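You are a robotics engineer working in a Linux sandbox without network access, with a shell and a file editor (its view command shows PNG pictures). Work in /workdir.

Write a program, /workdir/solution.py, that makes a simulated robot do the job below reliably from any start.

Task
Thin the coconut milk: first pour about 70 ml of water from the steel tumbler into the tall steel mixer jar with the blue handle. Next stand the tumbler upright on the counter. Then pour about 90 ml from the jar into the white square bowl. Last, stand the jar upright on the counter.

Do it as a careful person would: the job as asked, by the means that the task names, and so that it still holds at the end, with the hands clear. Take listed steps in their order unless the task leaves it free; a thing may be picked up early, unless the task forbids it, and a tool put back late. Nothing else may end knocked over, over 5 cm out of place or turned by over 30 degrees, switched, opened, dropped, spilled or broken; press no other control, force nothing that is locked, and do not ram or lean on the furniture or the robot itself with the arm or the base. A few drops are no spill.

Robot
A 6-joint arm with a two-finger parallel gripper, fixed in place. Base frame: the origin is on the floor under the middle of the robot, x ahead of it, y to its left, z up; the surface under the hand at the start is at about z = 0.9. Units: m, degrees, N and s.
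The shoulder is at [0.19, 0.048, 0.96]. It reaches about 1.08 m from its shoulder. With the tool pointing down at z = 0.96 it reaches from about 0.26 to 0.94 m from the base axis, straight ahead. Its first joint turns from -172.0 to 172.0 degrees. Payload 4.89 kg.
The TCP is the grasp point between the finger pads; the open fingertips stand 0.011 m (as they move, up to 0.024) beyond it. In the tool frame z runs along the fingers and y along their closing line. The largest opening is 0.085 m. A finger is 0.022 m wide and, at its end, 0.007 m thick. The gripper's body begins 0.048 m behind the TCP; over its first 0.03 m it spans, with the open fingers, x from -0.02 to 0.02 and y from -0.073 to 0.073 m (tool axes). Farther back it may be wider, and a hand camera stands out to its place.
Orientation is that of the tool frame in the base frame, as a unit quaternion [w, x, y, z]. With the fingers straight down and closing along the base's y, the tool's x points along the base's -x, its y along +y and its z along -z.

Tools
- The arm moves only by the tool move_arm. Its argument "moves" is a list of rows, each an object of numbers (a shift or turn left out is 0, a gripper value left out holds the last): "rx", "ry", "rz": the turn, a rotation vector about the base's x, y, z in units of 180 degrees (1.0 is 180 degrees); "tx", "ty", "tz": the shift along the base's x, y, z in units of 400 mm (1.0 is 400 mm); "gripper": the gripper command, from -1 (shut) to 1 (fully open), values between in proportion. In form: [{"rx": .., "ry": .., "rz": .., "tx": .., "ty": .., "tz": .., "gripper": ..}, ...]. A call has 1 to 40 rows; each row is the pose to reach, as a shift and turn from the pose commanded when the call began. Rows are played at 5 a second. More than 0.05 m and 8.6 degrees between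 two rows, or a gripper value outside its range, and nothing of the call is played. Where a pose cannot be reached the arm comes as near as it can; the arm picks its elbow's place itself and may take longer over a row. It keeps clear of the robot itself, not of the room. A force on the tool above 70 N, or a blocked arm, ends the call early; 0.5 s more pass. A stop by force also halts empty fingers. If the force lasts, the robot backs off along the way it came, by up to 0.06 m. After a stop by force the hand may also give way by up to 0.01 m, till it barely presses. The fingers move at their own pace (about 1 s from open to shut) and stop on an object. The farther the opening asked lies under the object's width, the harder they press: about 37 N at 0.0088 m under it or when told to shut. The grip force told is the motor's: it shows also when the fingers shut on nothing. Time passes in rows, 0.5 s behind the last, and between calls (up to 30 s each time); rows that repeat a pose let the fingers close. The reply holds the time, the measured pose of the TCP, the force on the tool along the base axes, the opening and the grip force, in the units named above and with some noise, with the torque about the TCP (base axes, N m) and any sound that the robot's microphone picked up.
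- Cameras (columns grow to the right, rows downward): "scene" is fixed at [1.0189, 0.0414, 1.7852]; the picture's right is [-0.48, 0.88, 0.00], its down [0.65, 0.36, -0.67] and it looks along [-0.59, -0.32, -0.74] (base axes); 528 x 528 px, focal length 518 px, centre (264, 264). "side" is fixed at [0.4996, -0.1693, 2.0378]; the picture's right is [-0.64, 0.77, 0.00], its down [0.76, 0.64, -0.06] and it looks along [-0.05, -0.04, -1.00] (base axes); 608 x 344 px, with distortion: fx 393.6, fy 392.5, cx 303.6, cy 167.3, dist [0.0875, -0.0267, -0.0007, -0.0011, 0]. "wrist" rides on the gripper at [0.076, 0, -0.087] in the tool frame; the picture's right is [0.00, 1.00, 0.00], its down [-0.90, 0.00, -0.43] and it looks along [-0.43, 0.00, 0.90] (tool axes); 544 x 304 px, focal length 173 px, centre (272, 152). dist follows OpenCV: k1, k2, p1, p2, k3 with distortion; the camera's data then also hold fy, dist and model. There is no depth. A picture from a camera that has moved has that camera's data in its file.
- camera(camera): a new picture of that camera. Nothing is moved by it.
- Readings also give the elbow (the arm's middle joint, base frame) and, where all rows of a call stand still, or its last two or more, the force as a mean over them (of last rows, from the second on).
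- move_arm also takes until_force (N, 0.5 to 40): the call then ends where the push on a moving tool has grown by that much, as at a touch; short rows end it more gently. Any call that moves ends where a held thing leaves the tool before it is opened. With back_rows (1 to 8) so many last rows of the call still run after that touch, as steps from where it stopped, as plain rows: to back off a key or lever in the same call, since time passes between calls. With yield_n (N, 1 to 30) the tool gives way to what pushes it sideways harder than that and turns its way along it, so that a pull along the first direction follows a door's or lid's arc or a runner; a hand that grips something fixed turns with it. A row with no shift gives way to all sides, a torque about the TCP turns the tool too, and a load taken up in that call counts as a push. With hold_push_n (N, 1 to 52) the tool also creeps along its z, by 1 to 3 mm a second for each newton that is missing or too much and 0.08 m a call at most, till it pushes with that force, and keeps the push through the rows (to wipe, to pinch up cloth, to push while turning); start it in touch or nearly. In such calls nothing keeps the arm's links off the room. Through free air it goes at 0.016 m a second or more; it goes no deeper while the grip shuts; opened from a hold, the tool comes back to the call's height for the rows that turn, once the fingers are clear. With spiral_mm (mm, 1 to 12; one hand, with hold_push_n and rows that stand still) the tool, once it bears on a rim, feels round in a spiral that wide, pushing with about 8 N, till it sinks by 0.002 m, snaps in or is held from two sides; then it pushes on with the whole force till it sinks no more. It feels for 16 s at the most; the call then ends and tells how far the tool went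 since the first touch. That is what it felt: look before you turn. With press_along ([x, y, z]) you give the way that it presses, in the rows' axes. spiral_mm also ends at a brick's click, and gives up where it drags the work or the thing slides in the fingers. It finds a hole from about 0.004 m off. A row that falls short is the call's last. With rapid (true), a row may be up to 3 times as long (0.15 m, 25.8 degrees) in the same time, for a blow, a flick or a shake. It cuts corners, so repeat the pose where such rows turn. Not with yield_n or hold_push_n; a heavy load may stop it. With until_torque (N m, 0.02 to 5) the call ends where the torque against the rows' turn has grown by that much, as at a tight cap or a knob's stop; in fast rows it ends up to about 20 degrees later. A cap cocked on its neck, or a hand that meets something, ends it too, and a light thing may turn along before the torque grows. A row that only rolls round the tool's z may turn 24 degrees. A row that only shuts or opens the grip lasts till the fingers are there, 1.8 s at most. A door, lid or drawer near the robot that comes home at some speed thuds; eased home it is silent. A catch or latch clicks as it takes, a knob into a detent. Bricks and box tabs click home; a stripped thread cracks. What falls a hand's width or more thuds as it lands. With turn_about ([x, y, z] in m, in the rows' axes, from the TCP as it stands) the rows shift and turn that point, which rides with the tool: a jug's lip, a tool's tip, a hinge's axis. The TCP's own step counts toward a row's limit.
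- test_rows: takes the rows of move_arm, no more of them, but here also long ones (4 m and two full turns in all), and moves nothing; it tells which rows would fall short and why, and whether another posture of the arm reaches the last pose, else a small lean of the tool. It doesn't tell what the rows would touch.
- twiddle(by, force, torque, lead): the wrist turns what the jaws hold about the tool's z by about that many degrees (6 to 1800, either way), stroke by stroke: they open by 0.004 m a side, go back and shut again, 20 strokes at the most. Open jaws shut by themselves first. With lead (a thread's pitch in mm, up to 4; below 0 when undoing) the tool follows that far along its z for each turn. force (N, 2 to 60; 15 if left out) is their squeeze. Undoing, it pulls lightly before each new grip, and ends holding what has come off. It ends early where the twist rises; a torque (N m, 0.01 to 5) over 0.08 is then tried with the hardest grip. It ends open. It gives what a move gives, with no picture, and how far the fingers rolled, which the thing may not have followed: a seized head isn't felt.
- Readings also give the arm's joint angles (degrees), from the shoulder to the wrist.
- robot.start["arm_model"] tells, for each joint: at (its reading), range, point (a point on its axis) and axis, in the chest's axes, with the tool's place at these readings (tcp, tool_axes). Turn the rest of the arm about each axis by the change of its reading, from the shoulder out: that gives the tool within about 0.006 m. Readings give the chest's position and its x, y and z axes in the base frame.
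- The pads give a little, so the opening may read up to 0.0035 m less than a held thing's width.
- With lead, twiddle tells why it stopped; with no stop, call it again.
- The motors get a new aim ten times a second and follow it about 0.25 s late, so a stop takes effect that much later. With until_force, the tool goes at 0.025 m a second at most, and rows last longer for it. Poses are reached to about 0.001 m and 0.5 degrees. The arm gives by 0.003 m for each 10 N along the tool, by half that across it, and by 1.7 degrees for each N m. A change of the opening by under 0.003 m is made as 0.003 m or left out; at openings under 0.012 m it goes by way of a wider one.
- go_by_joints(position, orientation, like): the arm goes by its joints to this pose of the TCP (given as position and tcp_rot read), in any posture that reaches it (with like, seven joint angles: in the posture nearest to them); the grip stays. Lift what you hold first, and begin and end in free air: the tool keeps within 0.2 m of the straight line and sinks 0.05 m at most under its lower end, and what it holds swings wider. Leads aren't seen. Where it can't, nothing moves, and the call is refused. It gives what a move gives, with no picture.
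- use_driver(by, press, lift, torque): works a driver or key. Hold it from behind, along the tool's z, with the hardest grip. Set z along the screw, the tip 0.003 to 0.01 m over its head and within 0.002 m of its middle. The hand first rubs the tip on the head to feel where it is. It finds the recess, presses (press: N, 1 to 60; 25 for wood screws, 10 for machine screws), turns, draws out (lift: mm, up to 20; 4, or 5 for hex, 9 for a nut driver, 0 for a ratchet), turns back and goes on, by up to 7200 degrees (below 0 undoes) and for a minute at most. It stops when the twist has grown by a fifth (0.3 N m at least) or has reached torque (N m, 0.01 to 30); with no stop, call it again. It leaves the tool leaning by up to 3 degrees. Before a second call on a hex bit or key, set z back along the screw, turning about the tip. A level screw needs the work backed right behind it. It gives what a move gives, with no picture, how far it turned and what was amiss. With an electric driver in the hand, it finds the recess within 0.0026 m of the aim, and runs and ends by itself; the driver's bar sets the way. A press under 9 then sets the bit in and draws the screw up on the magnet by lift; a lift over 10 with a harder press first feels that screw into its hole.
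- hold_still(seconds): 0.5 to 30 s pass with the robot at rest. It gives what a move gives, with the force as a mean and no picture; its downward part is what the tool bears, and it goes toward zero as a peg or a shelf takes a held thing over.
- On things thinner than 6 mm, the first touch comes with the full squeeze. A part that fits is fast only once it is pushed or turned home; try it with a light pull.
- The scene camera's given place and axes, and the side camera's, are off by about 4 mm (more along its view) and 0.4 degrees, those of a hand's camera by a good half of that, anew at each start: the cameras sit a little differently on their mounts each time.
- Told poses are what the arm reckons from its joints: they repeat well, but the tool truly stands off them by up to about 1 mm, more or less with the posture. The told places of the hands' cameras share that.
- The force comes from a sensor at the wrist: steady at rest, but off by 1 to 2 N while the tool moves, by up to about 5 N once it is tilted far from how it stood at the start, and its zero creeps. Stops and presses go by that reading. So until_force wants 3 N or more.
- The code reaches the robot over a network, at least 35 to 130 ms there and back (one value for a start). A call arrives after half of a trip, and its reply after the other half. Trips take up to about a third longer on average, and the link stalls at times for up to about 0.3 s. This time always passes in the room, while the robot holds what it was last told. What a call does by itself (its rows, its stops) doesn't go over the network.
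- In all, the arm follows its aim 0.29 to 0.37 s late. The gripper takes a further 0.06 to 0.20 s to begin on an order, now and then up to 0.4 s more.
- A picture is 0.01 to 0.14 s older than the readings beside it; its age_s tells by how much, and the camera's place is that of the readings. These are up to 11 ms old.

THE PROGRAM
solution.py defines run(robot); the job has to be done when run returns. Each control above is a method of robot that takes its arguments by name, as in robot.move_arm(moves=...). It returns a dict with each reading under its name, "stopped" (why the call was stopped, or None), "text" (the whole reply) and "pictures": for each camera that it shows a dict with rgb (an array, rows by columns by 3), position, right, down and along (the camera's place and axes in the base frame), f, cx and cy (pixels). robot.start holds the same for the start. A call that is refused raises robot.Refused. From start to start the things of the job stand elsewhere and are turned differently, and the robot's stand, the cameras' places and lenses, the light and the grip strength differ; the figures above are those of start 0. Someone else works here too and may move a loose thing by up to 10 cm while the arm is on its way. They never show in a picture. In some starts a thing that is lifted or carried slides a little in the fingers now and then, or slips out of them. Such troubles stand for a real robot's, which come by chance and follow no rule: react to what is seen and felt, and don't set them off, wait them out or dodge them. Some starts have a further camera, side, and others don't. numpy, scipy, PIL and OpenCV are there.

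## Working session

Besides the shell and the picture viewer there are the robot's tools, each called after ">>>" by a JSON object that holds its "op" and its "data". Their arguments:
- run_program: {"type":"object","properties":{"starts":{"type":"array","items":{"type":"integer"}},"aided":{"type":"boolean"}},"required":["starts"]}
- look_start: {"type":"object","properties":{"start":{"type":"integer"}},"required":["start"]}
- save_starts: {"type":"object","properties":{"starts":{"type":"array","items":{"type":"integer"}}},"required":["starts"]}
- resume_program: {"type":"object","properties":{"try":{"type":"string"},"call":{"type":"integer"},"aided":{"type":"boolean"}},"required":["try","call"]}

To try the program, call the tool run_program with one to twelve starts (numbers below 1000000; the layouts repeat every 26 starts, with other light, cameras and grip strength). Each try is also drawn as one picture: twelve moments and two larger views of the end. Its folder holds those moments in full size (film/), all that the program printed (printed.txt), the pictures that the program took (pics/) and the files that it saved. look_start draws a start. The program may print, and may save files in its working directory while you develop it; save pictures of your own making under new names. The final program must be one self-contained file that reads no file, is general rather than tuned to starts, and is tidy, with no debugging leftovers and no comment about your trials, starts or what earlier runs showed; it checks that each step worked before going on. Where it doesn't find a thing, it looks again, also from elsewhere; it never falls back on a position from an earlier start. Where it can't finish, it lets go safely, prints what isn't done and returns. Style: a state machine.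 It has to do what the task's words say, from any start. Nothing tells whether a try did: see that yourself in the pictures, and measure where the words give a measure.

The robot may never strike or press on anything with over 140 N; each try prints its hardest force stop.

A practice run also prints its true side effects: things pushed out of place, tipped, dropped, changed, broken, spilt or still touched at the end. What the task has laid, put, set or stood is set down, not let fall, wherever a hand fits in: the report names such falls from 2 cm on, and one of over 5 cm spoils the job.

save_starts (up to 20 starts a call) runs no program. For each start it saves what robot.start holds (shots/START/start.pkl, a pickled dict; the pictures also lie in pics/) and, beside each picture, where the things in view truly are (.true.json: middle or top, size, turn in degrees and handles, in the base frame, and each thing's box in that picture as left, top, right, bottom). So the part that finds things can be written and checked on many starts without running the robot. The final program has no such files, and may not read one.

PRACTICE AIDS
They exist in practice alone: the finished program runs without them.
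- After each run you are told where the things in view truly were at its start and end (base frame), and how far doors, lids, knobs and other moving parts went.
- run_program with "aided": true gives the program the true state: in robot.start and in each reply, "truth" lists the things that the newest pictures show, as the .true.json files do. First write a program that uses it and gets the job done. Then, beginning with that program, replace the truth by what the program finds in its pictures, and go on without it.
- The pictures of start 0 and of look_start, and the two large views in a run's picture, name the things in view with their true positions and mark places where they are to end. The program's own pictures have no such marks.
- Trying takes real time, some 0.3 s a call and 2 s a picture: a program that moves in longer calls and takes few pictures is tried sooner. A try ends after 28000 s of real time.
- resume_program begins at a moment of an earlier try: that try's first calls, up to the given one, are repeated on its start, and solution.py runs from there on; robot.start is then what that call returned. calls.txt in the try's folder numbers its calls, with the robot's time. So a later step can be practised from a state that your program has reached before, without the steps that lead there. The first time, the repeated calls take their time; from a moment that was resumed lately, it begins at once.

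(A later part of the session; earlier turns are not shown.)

```bash
cd /workdir && wc -l main.py && sed -n 1,420p main.py
```

```text
1210 main.py
"""Thins the coconut milk: water from the tumbler into the jar, then from the jar into the bowl.

The vessels are found, and followed in the fingers, by matching their outlines to the edges in
the pictures. What a vessel holds is read from the shoreline of its liquid, and a model of the
flow over the lip gives the tilt that lets out the wanted amount. Poses are 4 x 4 matrices. A
vessel's frame has its origin in the middle of the rim, z up its axis and x toward the lip.
"""
import itertools

import cv2
import numpy as np
from scipy.spatial.transform import Rotation

DEG = np.pi / 180
X, Y, Z = np.eye(3)
COUNTER = 0.9
COUNTER_AREA = ((0.25, -1.0), (1.05, 0.45))
ROW_SECONDS = 0.2
ROWS_PER_CALL = 40


class Trouble(Exception):
    """A step did not work as it should."""


# ---------------------------------------------------------------- geometry

def unit(vectors):
    return vectors / np.linalg.norm(vectors, axis=-1, keepdims=True)


def dot(a, b):
    return (a * b).sum(-1)


def heading(angle):
    return np.stack([np.cos(angle), np.sin(angle), np.zeros_like(angle, float)], -1)


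def bearing(vector):
    return np.arctan2(vector[..., 1], vector[..., 0])


def spread_out(vector):
    """The horizontal length of a vector."""
    return np.hypot(vector[..., 0], vector[..., 1])


def ease(t):
    t = np.clip(t, 0, 1)
    return t * t * (3 - 2 * t)


def frame(shift=(0, 0, 0), turn=(0, 0, 0)):
    """Poses from shifts and rotation vectors."""
    shift, turn = np.broadcast_arrays(np.array(shift, float), np.array(turn, float))
    poses = np.zeros(shift.shape[:-1] + (4, 4))
    turns = Rotation.from_rotvec(turn.reshape(-1, 3).copy()).as_matrix()
    poses[..., :3, :3] = turns.reshape(shift.shape + (3,))
    poses[..., :3, 3] = shift
    poses[..., 3, 3] = 1
    return poses


def place_of(pose):
    return pose[..., :3, 3]


def turn_of(pose):
    return Rotation.from_matrix(pose[..., :3, :3]).as_rotvec()


def between(a, b):
    """Pose b in the frame of pose a."""
    return np.linalg.inv(a) @ b


def apart(a, b):
    """The distance and the angle between poses."""
    step = between(a, b)
    return np.linalg.norm(place_of(step), axis=-1), np.linalg.norm(turn_of(step), axis=-1)


def shares_of(step, shares):
    """Parts of a step from one pose to another."""
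    return frame(shares[:, None] * place_of(step), shares[:, None] * turn_of(step))


def transform(poses, points):
    """All of the points under each of the poses."""
    moved = points.reshape(-1, 3) @ poses[..., :3, :3].swapaxes(-1, -2) + poses[..., None, :3, 3]
    return moved.reshape(poses.shape[:-2] + points.shape)


def pointing(azimuth, pitch):
    """The tool pitched down toward an azimuth, with its camera on the upper side."""
    return frame(turn=azimuth * Z) @ frame(turn=(np.pi / 2 + pitch) * Y) @ frame(turn=np.pi * Z)


def dashes(points, directions):
    """Short line segments through the points."""
    return np.stack([points - 2e-4 * directions, points + 2e-4 * directions], -2)


def links(points):
    """The line segments of a closed curve."""
    return np.stack([points, np.roll(points, 1, -2)], -2)


def compass(count):
    return heading((np.arange(count) + 0.5) * 2 * np.pi / count)


# ---------------------------------------------------------------- the vessels

class Vessel:
    """Lengths are in m and amounts in ml."""
    pose = None
    inspected = False
    yaws = (0.0,)
    yaw_spread = 0.0

    def standing(self, xy, yaw=0.0):
        places = np.concatenate([xy, np.full(np.shape(xy)[:-1] + (1,), self.top)], -1)
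        return frame(places, yaw * Z)

    def could_be_at(self, view, poses):
        return np.ones(len(poses), bool)

    def level(self, tilt, amounts):
        levels = np.linspace(-self.depth - 0.01, 0, 300)
        return np.interp(amounts, self.amount(tilt, levels), levels)

    def surroundings(self):
        """The area within which someone may have moved it."""
        return place_of(self.pose)[:2] + np.array([[-0.13], [0.13]])

    def obstacles(self):
        """Upright cylinders round the vessel, as x, y, top and radius."""
        return [(*place_of(self.pose), self.radius)]


class Cone(Vessel):
    """A round vessel. From the rim down, its outer radius (wall) narrows by slope and its inner
    radius (bore) by taper. Hoops are circles that show on the outside, as radius and depth."""

    def rim(self, count=32):
        return links(self.radius * compass(count))

    def outline(self, eye):
        """The edges that show from a point in the vessel's frame."""
        out = compass(96)
        along = np.cross(Z, out)
        bead = (self.radius - self.bead) * out - 0.7 * self.bead * Z
        parts = [dashes(bead + self.bead * unit(np.cross(along, eye - bead)), along),
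                 dashes(self.mouth * out, along)]
        wall_at_eye = self.wall + self.slope * eye[2]
        for radius, depth in self.hoops:
            parts.append(dashes(radius * out - depth * Z, along)[out @ eye > wall_at_eye])
        if wall_at_eye < spread_out(eye):
            z = -self.depth * np.linspace(0.3, 0.97, 16)[:, None]
            for side in (-1, 1):
                flank = heading(bearing(eye) + side * np.arccos(wall_at_eye / spread_out(eye)))
                parts.append(dashes((self.wall + self.slope * z) * flank + z * Z,
                                    self.slope * flank + Z))
        return np.concatenate(parts)

    def amount(self, tilt, level):
        """What the tilted vessel holds up to a level above the middle of its rim."""
        tilt, level = np.maximum(tilt, 0.01)[..., None], np.asarray(level)[..., None]
        z = -self.depth * (np.arange(200) + 0.5) / 200
        r = self.bore + self.taper * z
        cut = np.clip((level - z * np.cos(tilt)) / (r * np.sin(tilt)), -1, 1)
        areas = r * r * (np.arccos(-cut) + cut * np.sqrt(1 - cut * cut))
        return 1e6 * self.depth * areas.mean(-1)

    def capacity(self, tilt):
        return self.amount(tilt, self.meniscus - self.mouth * np.sin(tilt))

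    def brimming_tilt(self, amount):
        tilts = np.arange(88, 0, -0.5) * DEG
        return np.interp(amount, self.capacity(tilts), tilts)

    def outflow(self, amount, tilts):
        """What runs over the lip, as over a weir, while the vessel goes through rows of tilts."""
        left = amount
        for room in self.capacity(tilts):
            excess = max(left - room, 0)
            left -= excess - excess / (1 + self.weir * ROW_SECONDS * excess)
        return amount - left

    def shore(self, up, levels, eye):
        """The liquid's edge for each level, and which parts of it show through the mouth."""
        out = compass(240)
        z = (levels[:, None] - self.bore * out @ up) / (self.taper * out @ up + up[2])
        points = (self.bore + self.taper * z)[..., None] * out + z[..., None] * Z
        crossing = eye + (points - eye) * (eye[2] / (eye[2] - np.minimum(z, 0)))[..., None]
        shows = (z < -0.001) & (z > -self.depth) & (spread_out(crossing) < self.mouth - 0.0015)
        return links(points), shows

    def hides(self, eye, points):
        """Which points lie behind the vessel, all in its frame."""
        way = eye + np.linspace(0, 1, 60)[:, None, None] * (points - eye)
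        within = (way[..., 2] < 0.003) & (way[..., 2] > -self.height)
        return (within & (spread_out(way) < self.radius + 0.002)).any(0)

    def pouring(self, target, azimuth, tilts):
        """Poses that keep the lip over the target and the body just clear of what is below."""
        tilts = np.asarray(tilts, float)[..., None]
        ahead, height = self.lip_course(tilts, target.top)
        lip = place_of(target.pose) * (1, 1, 0) + ahead * heading(azimuth) + height * Z
        return frame(lip, azimuth * Z) @ frame(turn=tilts * Y) @ frame(-self.radius * X)

    def foot_below_lip(self, tilts):
        return self.height * np.cos(tilts) - (self.radius - self.hoops[-1][0]) * np.sin(tilts)


class Tumbler(Cone):
    name = "tumbler"
    height, radius, bead, mouth = 0.105, 0.0377, 0.0, 0.0357
    wall, slope = 0.037, 0.06
    bore, taper, depth = 0.0328, 0.02, 0.102
    hoops = ((0.031, 0.1),)
    top = COUNTER + height
    fills = (75, 280)
    weir, meniscus, film = 0.02, 0.0008, 3
    steps, boldness, dash = (0.1, 0.6, 1), 1.0, 0
    opening, gaps = 1.0, (0.06, 0.078)
    standoffs = ((0.10, 0.08), (0.075, 0.0))
    landing_force = 4
    gauge_tilt, cutoff, steepest = 22 * DEG, 12 * DEG, 80 * DEG
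    asides = np.arange(-60, 121, 10) * DEG

    def grips(self, outward):
        """Ways to take it, as the tool in its frame, its yaw and a cost: round the middle."""
        grip = frame(-0.05 * Z) @ pointing(0, 28 * DEG) @ frame(-0.006 * Z)
        return [(grip, outward + aside * DEG, abs(aside) / 500 + 5 * (abs(aside) > 70))
                for aside in range(-110, 111, 10)]

    def lip_course(self, tilts, rim):
        clearance = np.interp(tilts, (35 * DEG, 55 * DEG), (0.045, 0.012))
        ahead = np.interp(tilts, (30 * DEG, 50 * DEG), (-0.025, 0.012))
        return ahead, rim + np.maximum(clearance + self.foot_below_lip(tilts), 0.035)


class Jar(Cone):
    name = "jar"
    height, radius, bead, mouth = 0.215, 0.072, 0.0019, 0.0691
    wall, slope = 0.0713, 0.09
    bore, taper, depth = 0.0695, 0.076, 0.157
    hoops = ((0.061, 0.164), (0.052, 0.215))
    top = COUNTER + height
    fills = (150, 1200)
    weir, meniscus, film = 0.0058, -0.0015, 0
    steps, boldness, dash = (0.25, 0.75, 0.95, 1), 0.83, 35
    opening, gaps = 0.0, (0.0012, 0.011)
    standoffs = ((0.08, 0.0),)
    landing_force = 10
    gauge_tilt, cutoff, steepest = 0.0, 7 * DEG, 70 * DEG
    asides = np.arange(-20, 81, 10) * DEG

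    def grips(self, outward):
        """Ways to take it: by the rim, opposite the lip and next to the handle, which is
        best out of the camera's view."""
        handle, ways = bearing(self.pose[:3, 0]), []
        on_wall = frame((-0.066, 0, -0.024)) @ pointing(0, 85.5 * DEG)
        for side, lean, beside in itertools.product((-90, 90), (-8, -4, 0), (-70, -45, 45, 70)):
            grip = on_wall @ frame(turn=side * DEG * Z) @ frame(turn=lean * DEG * Y)
            in_view = grip[1, 0] * beside > 0
            cost = abs(lean) / 4 + abs(beside) / 50 + 0.5 * in_view
            ways.append((grip, handle + (180 + beside) * DEG, cost))
        return ways

    def lip_course(self, tilts, rim):
        clearance = np.interp(tilts, (0, 50 * DEG), (0.06, 0.025))
        over_counter = COUNTER + clearance + self.foot_below_lip(tilts)
        over_rim = rim + 0.012 + 0.085 / np.tan(np.maximum(tilts, 45 * DEG) + self.slope)
        return np.interp(tilts, (0, 50 * DEG), (-0.11, -0.008)), np.maximum(over_counter, over_rim)

    def obstacles(self):
        return super().obstacles() + [(*transform(self.pose, np.array([0.105, 0, -0.01])), 0.025)]

    def find_handle(self, view):
        """Turns the jar's frame toward its blue handle, given a view from above. Glare may
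        leave only the handle's edges blue."""
        angles = np.arange(0, 360, 3) * DEG
        patch = np.mgrid[84:125:4, -18:19:3, -20:-19].reshape(3, -1).T / 1000
        poses = frame(place_of(self.pose), angles[:, None] * Z)
        red, green, blue = view.colours(transform(poses, patch)).T
        share = ((blue > 1.15 * red + 12) & (blue - green > green - red)).mean(0)
        if share.max() < 0.08:
            return False
        near = np.cos(angles - angles[share.argmax()]) > 0.85
        self.pose = frame(place_of(self.pose), bearing((share * near) @ heading(angles)) * Z)
        return True


class Bowl(Vessel):
    name = "bowl"
    radius, depth = 0.082, 0.0557
    top = COUNTER + 0.058
    content = 0.0
    yaws = np.arange(0, 180, 12) * DEG
    yaw_spread = 4 * DEG

    @staticmethod
    def ring(inset, z, count=96):
        """A rounded rectangle that lies so far inside the rim's outer edge."""
        out = compass(count)
        a, b, r = 0.0676 - inset, 0.0623 - inset, 0.024 - 0.38 * inset
        c, s = np.abs(out[:, 0]), np.abs(out[:, 1])
        to_hub, past_hub = (a - r) * c + (b - r) * s, (a - r) * s - (b - r) * c
        corner = to_hub + np.sqrt(np.maximum(r * r - past_hub ** 2, 0))
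        reach = np.where(a * s < (b - r) * c, a / c, np.where(b * c < (a - r) * s, b / s, corner))
        return reach[..., None] * out + np.asarray(z)[..., None] * Z

    @staticmethod
    def inset(z):
        return 0.0075 - 0.357 * z

    def rim(self, count=32):
        return links(self.ring(0, -0.001, count))

    def outline(self, eye):
        floor, shows = self.shore(Z, self.level(0, [max(self.content, 27)]), eye)
        return np.concatenate([links(self.ring(0, -0.001)), links(self.ring(0.0075, -0.001, 48)),
                               floor[shows][::2]])

    def could_be_at(self, view, poses):
        colours = view.colours(transform(poses, 0.048 * compass(8)))
        white = (colours.min(-1) > 70) & (colours.min(-1) > 0.7 * colours.max(-1))
        return white.mean(-1) > 0.7

    def amount(self, tilt, level):
        z = np.linspace(-self.depth, level, 20)
        inset = self.inset(z)
        areas = 4 * (0.0676 - inset) * (0.0623 - inset) - (4 - np.pi) * (0.024 - 0.38 * inset) ** 2
        return 1e6 * (level + self.depth) * areas.mean(0)

    def shore(self, up, levels, eye):
        z = levels[:, None]
        points = self.ring(self.inset(z), z)
        crossing = eye + (points - eye) * (eye[2] / (eye[2] - z))[..., None]
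        return links(points), (np.abs(crossing[..., :2]) < (0.058, 0.053)).all(-1)


# ---------------------------------------------------------------- seeing

class View:
    """One picture with its camera. A support is a measure, up to about 1, of how well
    the picture's edges bear out some lines."""

    def __init__(self, picture, mount=np.eye(4)):
        self.rgb = np.asarray(picture["rgb"], np.float32)
        axes = np.column_stack([picture["right"], picture["down"], picture["along"]])
        self.told = frame(picture["position"], Rotation.from_matrix(axes).as_rotvec())
        self.pose = self.told @ mount
        self.focal = np.float32([picture["f"], picture.get("fy") or picture["f"]])
        self.centre = np.float32([picture["cx"], picture["cy"]]) - 0.5
        self.distortion = picture.get("dist")
        self.edge_maps = {0: self.thin_edges()}

    def thin_edges(self):
        """Edges at double size, as their strength times cosine and sine of twice their angle."""
        image = cv2.resize(np.sqrt(self.rgb + 8), None, fx=2, fy=2, interpolation=cv2.INTER_CUBIC)
        image = cv2.GaussianBlur(4 * image, (0, 0), 1.3)
        planes = np.dstack([image.mean(2), 0.35 * (image[..., 0] - image[..., 2])])
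        doubled = ((cv2.Sobel(planes, -1, 1, 0) + 1j * cv2.Sobel(planes, -1, 0, 1)) ** 2).sum(2)
        slope = np.sqrt(doubled)
        size = np.abs(slope)
        crest = cv2.Canny(np.int16(200 * slope.real), np.int16(200 * slope.imag), 1, 1,
                          L2gradient=True) > 0
        doubled *= crest / ((size + 3) * (np.maximum(abs(slope.real), abs(slope.imag)) + 1e-6))
        return np.dstack([doubled.real, doubled.imag]).astype(np.float32)

    def pixels(self, points):
        camera = np.float32(self.pose)
        rays = (np.float32(points) - place_of(camera)) @ camera[:3, :3]
        flat = rays[..., :2] / np.maximum(rays[..., 2:], 1e-3)
        if self.distortion is not None:
            k1, k2, _, _, k3 = np.float32(self.distortion)
            r2 = np.minimum(dot(flat, flat), 1.5)[..., None]
            flat = flat * (1 + r2 * (k1 + r2 * (k2 + r2 * k3)))
        return flat * self.focal + self.centre

    def shows(self, points):
        pixels = self.pixels(points)
        return ((pixels > 0) & (pixels < self.rgb.shape[1::-1])).all(-1)

    @staticmethod
    def sample(image, pixels):
        rows = pixels.reshape(-1, pixels.shape[-2], 2)
        parts = [cv2.remap(image, rows[i:i + 30000], None, cv2.INTER_LINEAR)
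                 for i in range(0, len(rows), 30000)]
        return np.concatenate(parts).reshape(pixels.shape[:-1] + (-1,))

    def colours(self, points):
        return self.sample(self.rgb, self.pixels(points))

    def support(self, lines, blur):
        if blur not in self.edge_maps:
            self.edge_maps[blur] = 5 * blur * cv2.GaussianBlur(self.edge_maps[0], (0, 0), 2 * blur)
        start, end = self.pixels(lines[..., 0, :]), self.pixels(lines[..., 1, :])
        edges = self.sample(self.edge_maps[blur], start + end + 0.5)
        u, v = np.moveaxis(end - start, -1, 0)
        agreement = edges[..., 0] * (v * v - u * u) - edges[..., 1] * 2 * u * v
        return agreement / (u * u + v * v + 1e-9)

    def match(self, poses, lines, blur):
        return self.support(transform(np.float32(poses), np.float32(lines)), blur).mean(-1)

    def trace(self, lines, blur, shows=True):
        """The support summed along a curve in the picture, and the curve's length there."""
        lengths = shows * np.linalg.norm(np.diff(self.pixels(lines), axis=-2)[..., 0, :], axis=-1)
        return dot(self.support(lines, blur), lengths), lengths.sum(-1)

    def eye_in(self, pose):
        return place_of(between(pose, self.pose))

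    def refine(self, vessel, pose, spread, blurs, seed=0):
```

```bash
cd /workdir && sed -n 420,820p main.py
```

```text
    def refine(self, vessel, pose, spread, blurs, seed=0):
        """The best supported pose near a guess, by an ever narrower random search."""
        lines = vessel.outline(self.eye_in(pose))
        random = np.random.default_rng(seed)
        mean, scatter = np.zeros(6), np.diag(spread)
        for blur in blurs:
            steps = mean + random.standard_normal((160, 6)) @ scatter
            supports = self.match(pose @ frame(steps[:, :3], steps[:, 3:]), lines, blur)
            best = steps[np.argsort(-supports)[:16]]
            offsets = best - (mean + best.mean(0)) / 2
            scatter = np.linalg.qr(np.vstack([0.23 * offsets, 0.39 * scatter]), mode="r")
            mean = best.mean(0)
        pose = pose @ frame(mean[:3], mean[3:])
        return float(self.match(pose, lines, blurs[-1])), pose

    def guesses(self, vessel, area, count):
        """The likeliest poses of a standing vessel within an area, by its rim alone."""
        (x0, y0), (x1, y1) = area
        grid = np.mgrid[x0:x1:0.005, y0:y1:0.005].reshape(2, -1).T
        grid = grid[self.shows(place_of(vessel.standing(grid)))]
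        if len(grid):
            grid = grid[vessel.could_be_at(self, vessel.standing(grid))]
        if not len(grid):
            return []
        poses = np.concatenate([vessel.standing(grid, yaw) for yaw in vessel.yaws])
        supports = self.match(poses, vessel.rim(), 3 if self.pose[2, 3] < vessel.top + 0.3 else 1.5)
        found = []
        while len(found) < count and supports.max() > 0:
            found.append(poses[supports.argmax()])
            supports[spread_out(place_of(poses) - place_of(found[-1])) < 0.02] = 0
        return found

    def settle(self, vessel, pose):
        """Refines a standing pose in a distant view."""
        spread = (0.004, 0.004, 0, 0, 0, vessel.yaw_spread)
        return self.refine(vessel, pose, spread, (1.5, 1.5, 0.8, 0.8))

    def pinpoint(self, vessel, pose):
        """Refines a standing pose in a close view, where the size tells the distance."""
        spread = (0.003, 0.003, 0.003, 0, 0, vessel.yaw_spread)
        blurs = (3, 3, 1.5, 1.5, 1.5, 0.8, 0.8, 0.8, 0.5, 0.5, 0.5)
        return best_of(self.refine(vessel, pose, spread, blurs[2 * k:], k) for k in range(2))

    def follow(self, vessel, tool, grip):
        """Merit and pose of a held vessel, which may have slid or swung between the pads."""
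        pose = tool @ np.linalg.inv(grip)

        def doubt(poses):
            distance, angle = apart(pose, poses)
            return 2.5 * distance + 0.2 * angle

        def fit(guess, share, first, seed=0):
            spread = share * np.array([0.002, 0.002, 0.002, 0.025, 0.025, 0])
            blurs = (3, 3, 1.5, 1.5, 1.5, 0.8, 0.8, 0.8, 0.8, 0.5, 0.5, 0.5)[first:]
            _, found = self.refine(vessel, guess, spread, blurs, seed)
            support, length = self.trace(transform(found, vessel.outline(self.eye_in(found))), 0.5)
            return support / length - doubt(found), found

        fits = [fit(pose, 1, 0), fit(pose, 0.5, 3)]
        slips = np.mgrid[-40:41:4, 0:1, -16:51:4, -6:7:6, -36:37:4, 0:1].reshape(6, -1).T
        poses = tool @ frame(slips[:, :3] / 1000, slips[:, 3:] * DEG) @ np.linalg.inv(grip)
        in_fingers = between(poses, tool)[:, 2, 3] < 0.027
        merits = in_fingers * self.match(poses, vessel.rim(), 3) - doubt(poses)
        for seed in range(8):
            best = merits.argmax()
            merits[np.abs(slips - slips[best]).max(1) <= 6] = -np.inf
            fits.append(fit(poses[best], 1, 2, seed))
        for share in (1, 0.5):
            fits.append(fit(best_of(fits)[1], share, 2, 1))
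        return best_of(fits)

    def misses(self, vessel, held, held_pose):
        """Tells whether a vessel's rim is absent where it should show beside a held one."""
        rim = transform(vessel.pose, vessel.rim(96))
        behind = held.hides(self.eye_in(held_pose), transform(np.linalg.inv(held_pose), rim[:, 0]))
        free = self.shows(rim[:, 0]) & ~behind
        shifts = frame(np.mgrid[-8:9, -8:9, 0:1].reshape(3, -1).T / 1000)
        return free.sum() > 2 and self.match(shifts, rim[free], 0.8).max() < 0.35

    def shore_support(self, vessel, pose, amounts):
        """The support for each of some amounts of liquid in a vessel."""
        up = pose[2, :3]
        levels = vessel.level(np.arccos(min(up[2], 1)), amounts)
        lines, shows = vessel.shore(up, levels, self.eye_in(pose))
        support, length = self.trace(transform(pose, lines), 0.8, shows)
        return support / (length + 20)


def best_of(fits):
    return max(fits, key=lambda fit: fit[0], default=(0.0, None))


class Eyes:
    """The cameras. Close looks also tell how the wrist camera truly sits on its mount."""
    CAMERA = np.array([0.076, 0, -0.087])
    SURE, SURE_IN_HAND = 0.3, 0.15

    def __init__(self, robot):
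        self.robot = robot
        self.first = {name: View(picture) for name, picture in robot.start["pictures"].items()}
        self.fixed = [name for name in self.first if name != "wrist"]
        self.mount = np.eye(4)
        self.equations = [(0.25 * axis, 0.0) for axis in (X, Y, Z)]
        self.sightings = {}

    def view(self, camera="wrist"):
        picture = self.robot.camera(camera=camera)["pictures"][camera]
        return View(picture, self.mount) if camera == "wrist" else View(picture)

    def fixed_views(self):
        return [self.view(camera) for camera in self.fixed]

    @staticmethod
    def appraise(vessel, views, guess):
        """How well distant views agree on a standing vessel near a guess, and its pose there."""
        fits = [view.settle(vessel, guess) for view in views if view.shows(place_of(guess))]
        return sum(max(support - 0.2, -0.05) for support, _ in fits), best_of(fits)[1]

    def search(self, vessel, views, area):
        """Merit and pose for the places in an area where a vessel may stand, the best first."""
        places = [self.appraise(vessel, views, guess)
                  for view in views for guess in view.guesses(vessel, area, 3)]
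        return sorted((place for place in places if place[0] > 0.05), key=lambda place: -place[0])

    def shows_elsewhere(self, vessel):
        """Tells whether the fixed cameras see a vessel best in a place where it newly appears."""
        for merit, pose in self.search(vessel, self.fixed_views(), vessel.surroundings())[:1]:
            if spread_out(place_of(pose) - place_of(vessel.pose)) > 0.025:
                before, _ = self.appraise(vessel, [self.first[name] for name in self.fixed], pose)
                return merit > max(before, 0.1) + 0.1
        return False

    def sight(self, vessel, view, in_hand=False):
        """Updates a standing vessel's pose from a close view. Gives how far that moved it,
        or None where it is not to be seen."""
        was = place_of(vessel.pose)
        guesses = [vessel.pose] + view.guesses(vessel, vessel.surroundings(), 2)
        fits = [view.pinpoint(vessel, guess) for guess in guesses]
        support, pose = best_of(fit for fit in fits if abs(fit[1][2, 3] - vessel.top) < 0.016)
        if support < (self.SURE_IN_HAND if in_hand else self.SURE):
            return None
        seen = between(view.pose, pose)
        self.calibrate(vessel, view.told[:3, :3], place_of(view.told @ seen))
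        view.pose = view.told @ self.mount
        yaw = bearing((pose if vessel.yaw_spread else vessel.pose)[:3, 0])
        vessel.pose = vessel.standing(place_of(view.pose @ seen)[:2], yaw)
        return spread_out(place_of(vessel.pose) - was)

    def calibrate(self, vessel, axes, place):
        """Shifts the mount so that rims lie at their height, and in one place from all sides."""
        self.equations.append((axes[2], vessel.top - place[2]))
        if vessel in self.sightings:
            earlier_axes, earlier_place = self.sightings[vessel]
            turned, moved = axes - earlier_axes, earlier_place - place
            if spread_out(moved - turned @ place_of(self.mount)) < 0.008 * np.linalg.norm(turned):
                self.equations += zip(turned[:2], moved[:2])
        self.sightings[vessel] = axes, place
        rows, values = map(np.array, zip(*self.equations))
        self.mount = frame(np.linalg.lstsq(rows, values, rcond=None)[0])


# ---------------------------------------------------------------- the arm

class Arm:
    """Moves the tool along planned paths, and keeps track of the pose last commanded."""
    SHOULDER = np.array([0.06, 0, 0.96])
    UPPER, FORE, OFFSET, WRIST, HAND = 0.425, 0.392, 0.134, 0.1, 0.242
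    MAST = (-0.09, -0.17, 2.0, 0.05)
    LOWEST = np.array([-170, -95, 2, -66, 12, -175]) * DEG
    HIGHEST = np.array([170, 112, 164, 273, 168, 175]) * DEG
    AT_REST = np.array([-45, -15, 72, 57, 90, 0]) * DEG
    HAND_BALLS = np.array(
        [(0, 0, -z, 0.044) for z in (0.085, 0.12, 0.16, 0.2, 0.24, 0.27)]
        + [(0.076, y, -0.1, 0.027) for y in (-0.025, 0, 0.025)]
        + [(0, side * y, z, radius) for side in (-1, 1) for y, z, radius in
           ((0.055, -0.055, 0.025), (0.052, -0.025, 0.018), (0.047, 0, 0.014))])

    def __init__(self, robot):
        self.robot = robot
        self.reading = robot.start
        self.pose = self.measured()
        self.resting_pose = self.skeleton(self.AT_REST[None])[0][0]

    def measured(self):
        turn = Rotation.from_quat(np.roll(self.reading["tcp_rot"], -1))
        return frame(self.reading["position"], turn.as_rotvec())

    def wrist(self, poses):
        """The wrist's place for tool poses, from the shoulder."""
        return transform(poses, -self.HAND * Z) - self.SHOULDER

    def joints(self, poses):
        """The joint angles for tool poses, elbow up. Out of reach the elbow is straight."""
        x, z, wrist = poses[..., :3, 0], poses[..., :3, 2], self.wrist(poses)
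        q1 = bearing(wrist) - np.arcsin(self.OFFSET / np.maximum(spread_out(wrist), self.OFFSET))
        ahead, left = heading(q1), heading(q1 + np.pi / 2)
        dip = np.arctan2(-dot(z, ahead), -z[..., 2])
        link = np.cos(dip)[..., None] * ahead - np.sin(dip)[..., None] * Z
        end = wrist - self.WRIST * link
        bend = (dot(end, ahead) ** 2 + end[..., 2] ** 2 - self.UPPER ** 2 - self.FORE ** 2)
        q3 = np.arccos(np.clip(bend / (2 * self.UPPER * self.FORE), -1, 1))
        q2 = (np.arctan2(dot(end, ahead), end[..., 2])
              - np.arctan2(self.FORE * np.sin(q3), self.UPPER + self.FORE * np.cos(q3)))
        q4 = (q2 + q3 - dip + 76 * DEG) % (2 * np.pi) - 76 * DEG
        q5 = np.arccos(np.clip(dot(z, left), -1, 1))
        q6 = np.arctan2(dot(x, np.cross(link, z)), -dot(x, link))
        return np.stack([q1, q2, q3, q4, q5, q6], -1)

    def skeleton(self, joints):
        """The tool's poses for rows of joint angles, and the limbs as ends and radius."""
        q1, q2, q3, q4, q5, q6 = joints.T[..., None]
        ahead, left = heading(q1[:, 0]), heading(q1[:, 0] + np.pi / 2)
        dip = q2 + q3 - q4
        link = np.cos(dip) * ahead - np.sin(dip) * Z
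        elbow = self.SHOULDER + self.UPPER * (np.sin(q2) * ahead + np.cos(q2) * Z)
        end = elbow + self.FORE * (np.sin(q2 + q3) * ahead + np.cos(q2 + q3) * Z)
        wrist = end + self.OFFSET * left
        poses = (frame(wrist + self.WRIST * link, q1 * Z) @ frame(turn=dip * Y)
                 @ frame(turn=(np.pi / 2 - q5) * X) @ frame(turn=np.pi * Y)
                 @ frame(self.HAND * Z, q6 * Z))
        return poses, ((self.SHOULDER + 0.138 * left, elbow + 0.138 * left, 0.06),
                       (elbow - 0.02 * left, elbow + 0.18 * left, 0.075),
                       (elbow, end, 0.05), (end, wrist, 0.048),
                       (wrist - 0.02 * link, wrist + 0.06 * link, 0.045))

    def clearance(self, joints, obstacles):
        """For each row of joint angles, the arm's distance from counter, mast and obstacles."""
        poses, limbs = self.skeleton(joints)
        centres = np.concatenate([transform(poses, self.HAND_BALLS[:, :3])]
                                 + [np.linspace(a, b, 8, axis=1) for a, b, _ in limbs], 1)
        radii = np.concatenate([self.HAND_BALLS[:, 3]] + [[radius] * 8 for _, _, radius in limbs])
        distance = np.where(centres[..., 0] > COUNTER_AREA[0][0], centres[..., 2] - COUNTER, 1)
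        for *top, radius in [self.MAST] + obstacles:
            beside, above = spread_out(centres - top) - radius, centres[..., 2] - top[2]
            distance = np.minimum(distance, np.hypot(np.maximum(beside, 0), np.maximum(above, 0)))
        return (distance - radii).min(1)

    def strain(self, poses, obstacles, opening=1.0):
        """A cost for coming near joint limits, obstacles, full stretch and the dead zone above
        the shoulder; infinite for an impossible path. Wide open fingers meet the forearm before
        the wrist is at its limit."""
        joints = self.joints(poses)
        highest = self.HIGHEST - opening * np.array([0, 0, 0, 0, 22, 0]) * DEG
        room = np.minimum(joints - self.LOWEST, highest - joints).min(0) / (30 * DEG)
        if room.min() < 0.1 or np.any(np.abs(np.diff(joints, axis=0)) > 100 * DEG):
            return np.inf
        spare_reach = (self.UPPER + self.FORE) * (1 - np.cos(joints[:, 2].min() / 2))
        off_shoulder = spread_out(self.wrist(poses)).min() - self.OFFSET
        clearance = self.clearance(joints, obstacles).min()
        room = np.append(room, (spare_reach / 0.06, off_shoulder / 0.08, clearance / 0.04))
        return np.inf if room.min() < 0.1 else float((1 / np.minimum(room, 1) - 1).sum())

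    def rows(self, poses, **grip):
        """Poses as the robot's rows, with turns that run on smoothly beyond half a turn."""
        turns = turn_of(poses @ np.linalg.inv(self.pose)) / np.pi
        for last, turn in zip(turns, turns[1:]):
            if np.linalg.norm(turn - last) > 1:
                turn -= 2 * unit(turn)
        steps = np.hstack([(place_of(poses) - place_of(self.pose)) / 0.4, turns])
        return [dict(zip(("tx", "ty", "tz", "rx", "ry", "rz"), step), **grip)
                for step in steps.tolist()]

    def can_follow(self, poses):
        """Asks the robot whether it would reach all of the poses, one after the other."""
        try:
            return "would fall short" not in self.robot.test_rows(moves=self.rows(poses))["text"]
        except self.robot.Refused:
            return False

    def play(self, poses, gripper=None, **options):
        """One call with a row for each pose. Tells whether it ended at a touch."""
        moves = self.rows(poses) if gripper is None else self.rows(poses, gripper=gripper)
        try:
            self.reading = self.robot.move_arm(moves=moves, **options)
        except self.robot.Refused as refusal:
            self.wait(0.5)
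            self.pose = self.measured()
            raise Trouble(f"a move was refused ({refusal})") from refusal
        stopped = self.reading["stopped"]
        distance, angle = apart(self.measured(), poses[-1])
        short = distance > 0.015 or angle > 5 * DEG
        self.pose = self.measured() if stopped or short else poses[-1]
        if stopped and "until_force" in options:
            return True
        if stopped or short:
            raise Trouble(stopped or "the arm fell short of its goal")
        return False

    def sweep(self, path, stride=0.045, twist=8 * DEG, rows_per_call=ROWS_PER_CALL):
        """Merges into path(t) and follows it from 0 to 1, starting and stopping gently."""
        gap = between(path(np.zeros(1)), self.pose)

        def joined(t):
            return path(t) @ shares_of(gap, 1 - t)

        t = np.linspace(0, 1, 81)
        poses = joined(t)
        distance, angle = apart(poses[:-1], poses[1:])
        rows = np.append(0, np.cumsum(1.5 * np.maximum(distance / stride, angle / twist) + 1e-6))
        calls = int(np.ceil(max(rows[-1] / rows_per_call, angle.sum() / (170 * DEG))))
        count = max(int(np.ceil(rows[-1] / calls)), 2)
        for call in range(calls):
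            done = (call + ease(np.arange(1, count + 1) / count)) / calls
            self.play(joined(np.interp(done * rows[-1], rows, t)))

    def glide(self, goal, stride=0.025, twist=4 * DEG):
        self.sweep(lambda t: goal, stride, twist)

    def travel(self, goal, obstacles):
        """Takes the empty hand to a pose by way of the joints, bulging up and out as far as
        the obstacles demand. Tells whether there was such a way."""
        start, end = self.joints(self.pose), self.joints(goal)

        def course(t, up, out):
            t = t[:, None]
            joints = start + ease(1.4 * t - 0.2) * (end - start)
            bulge = ease(3 * np.minimum(t, 1 - t)) * (up * Z + out * heading(joints[:, 0]))
            return frame(bulge) @ self.skeleton(joints)[0]

        bulges = itertools.product((0, 0.06, 0.12, 0.2, 0.3), (0, 0.08, 0.16, -0.08))
        for margin, bulge in itertools.product((0.04, 0.02), sorted(bulges, key=np.linalg.norm)):
            poses = course(np.linspace(0, 1, ROWS_PER_CALL), *bulge)
            joints = self.joints(poses)
            room = self.clearance(joints, obstacles)
            clear = room.min() > min(margin, room[0] - 0.002, room[-1] - 0.002)
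            free = np.all((self.LOWEST < joints) & (joints < self.HIGHEST))
            if clear and free and self.can_follow(poses):
                self.sweep(lambda t: course(t, *bulge))
                return True
        return False

    def set_fingers(self, opening):
        self.play(np.array([self.pose] * 2), opening)

    def wait(self, seconds):
        self.reading = self.robot.hold_still(seconds=seconds)

    def feel_down(self, depth, force):
        """Lowers the tool till it bears on something. Tells whether it did."""
        drops = np.linspace(0, -depth, min(int(depth / 0.003), ROWS_PER_CALL) + 1)[1:, None]
        return self.play(frame(drops * Z) @ self.pose, until_force=force)


# ---------------------------------------------------------------- the job

class Pour:
    """One of the job's pours: what is asked, how the source is handled, and what is done."""
    RAMP = ease(np.arange(1, 8) / 7)
    LOOKING, SETTLING = 8, 3

    def __init__(self, source, target, wanted):
        self.source, self.target, self.wanted = source, target, wanted
        self.planned_grip = self.grip = self.yaw = self.azimuth = None
        self.tilt = 0.0
        self.carried = False
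        self.doubted_place = np.zeros(3)
        self.full = self.content = self.expected = None
        self.poured = 0.0
        self.rounds = 0

    def missing(self):
        return self.wanted - self.poured

    def enough(self, tolerance):
        return self.missing() < tolerance * self.wanted

    def correct(self, arrived):
        """Takes in a reading of the target's content."""
        if self.content is None:
            self.content, self.poured = self.full - arrived, arrived
        correction = 0.7 * (arrived - self.poured)
        self.full, self.poured = self.full + correction, self.poured + correction

    def home(self):
        return frame(place_of(self.source.pose), self.yaw * Z)

    def standoffs(self):
        """The tool's stations on its way to the grip."""
        return [frame(up * Z) @ self.home() @ self.grip @ frame(-back * Z)
                for back, up in self.source.standoffs]

    def tilted(self, tilts):
        """The tool's poses with the source tilted over the target."""
        return self.source.pouring(self.target, self.azimuth, tilts) @ self.grip

    def tilt_at(self, tool):
        axis = (tool @ np.linalg.inv(self.grip))[:3, 2]
        return np.arctan2(dot(axis, heading(self.azimuth)), axis[2])

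    def carrying(self, t):
        """The tool's poses from above the source's place (0) to the target (1)."""
        t = np.asarray(t, float)[..., None]
        end = place_of(self.source.pouring(self.target, self.azimuth, 0))
        start = np.append(place_of(self.source.pose)[:2], end[2])
        yaw = self.yaw + t * (self.azimuth - self.yaw)
        return frame(start + t * (end - start), yaw * Z) @ self.grip

    def course(self):
        return np.concatenate([self.standoffs(), [self.home() @ self.grip],
                               self.carrying(np.linspace(0, 1, 10)),
                               self.tilted(np.linspace(0, self.source.steepest, 8))])
```

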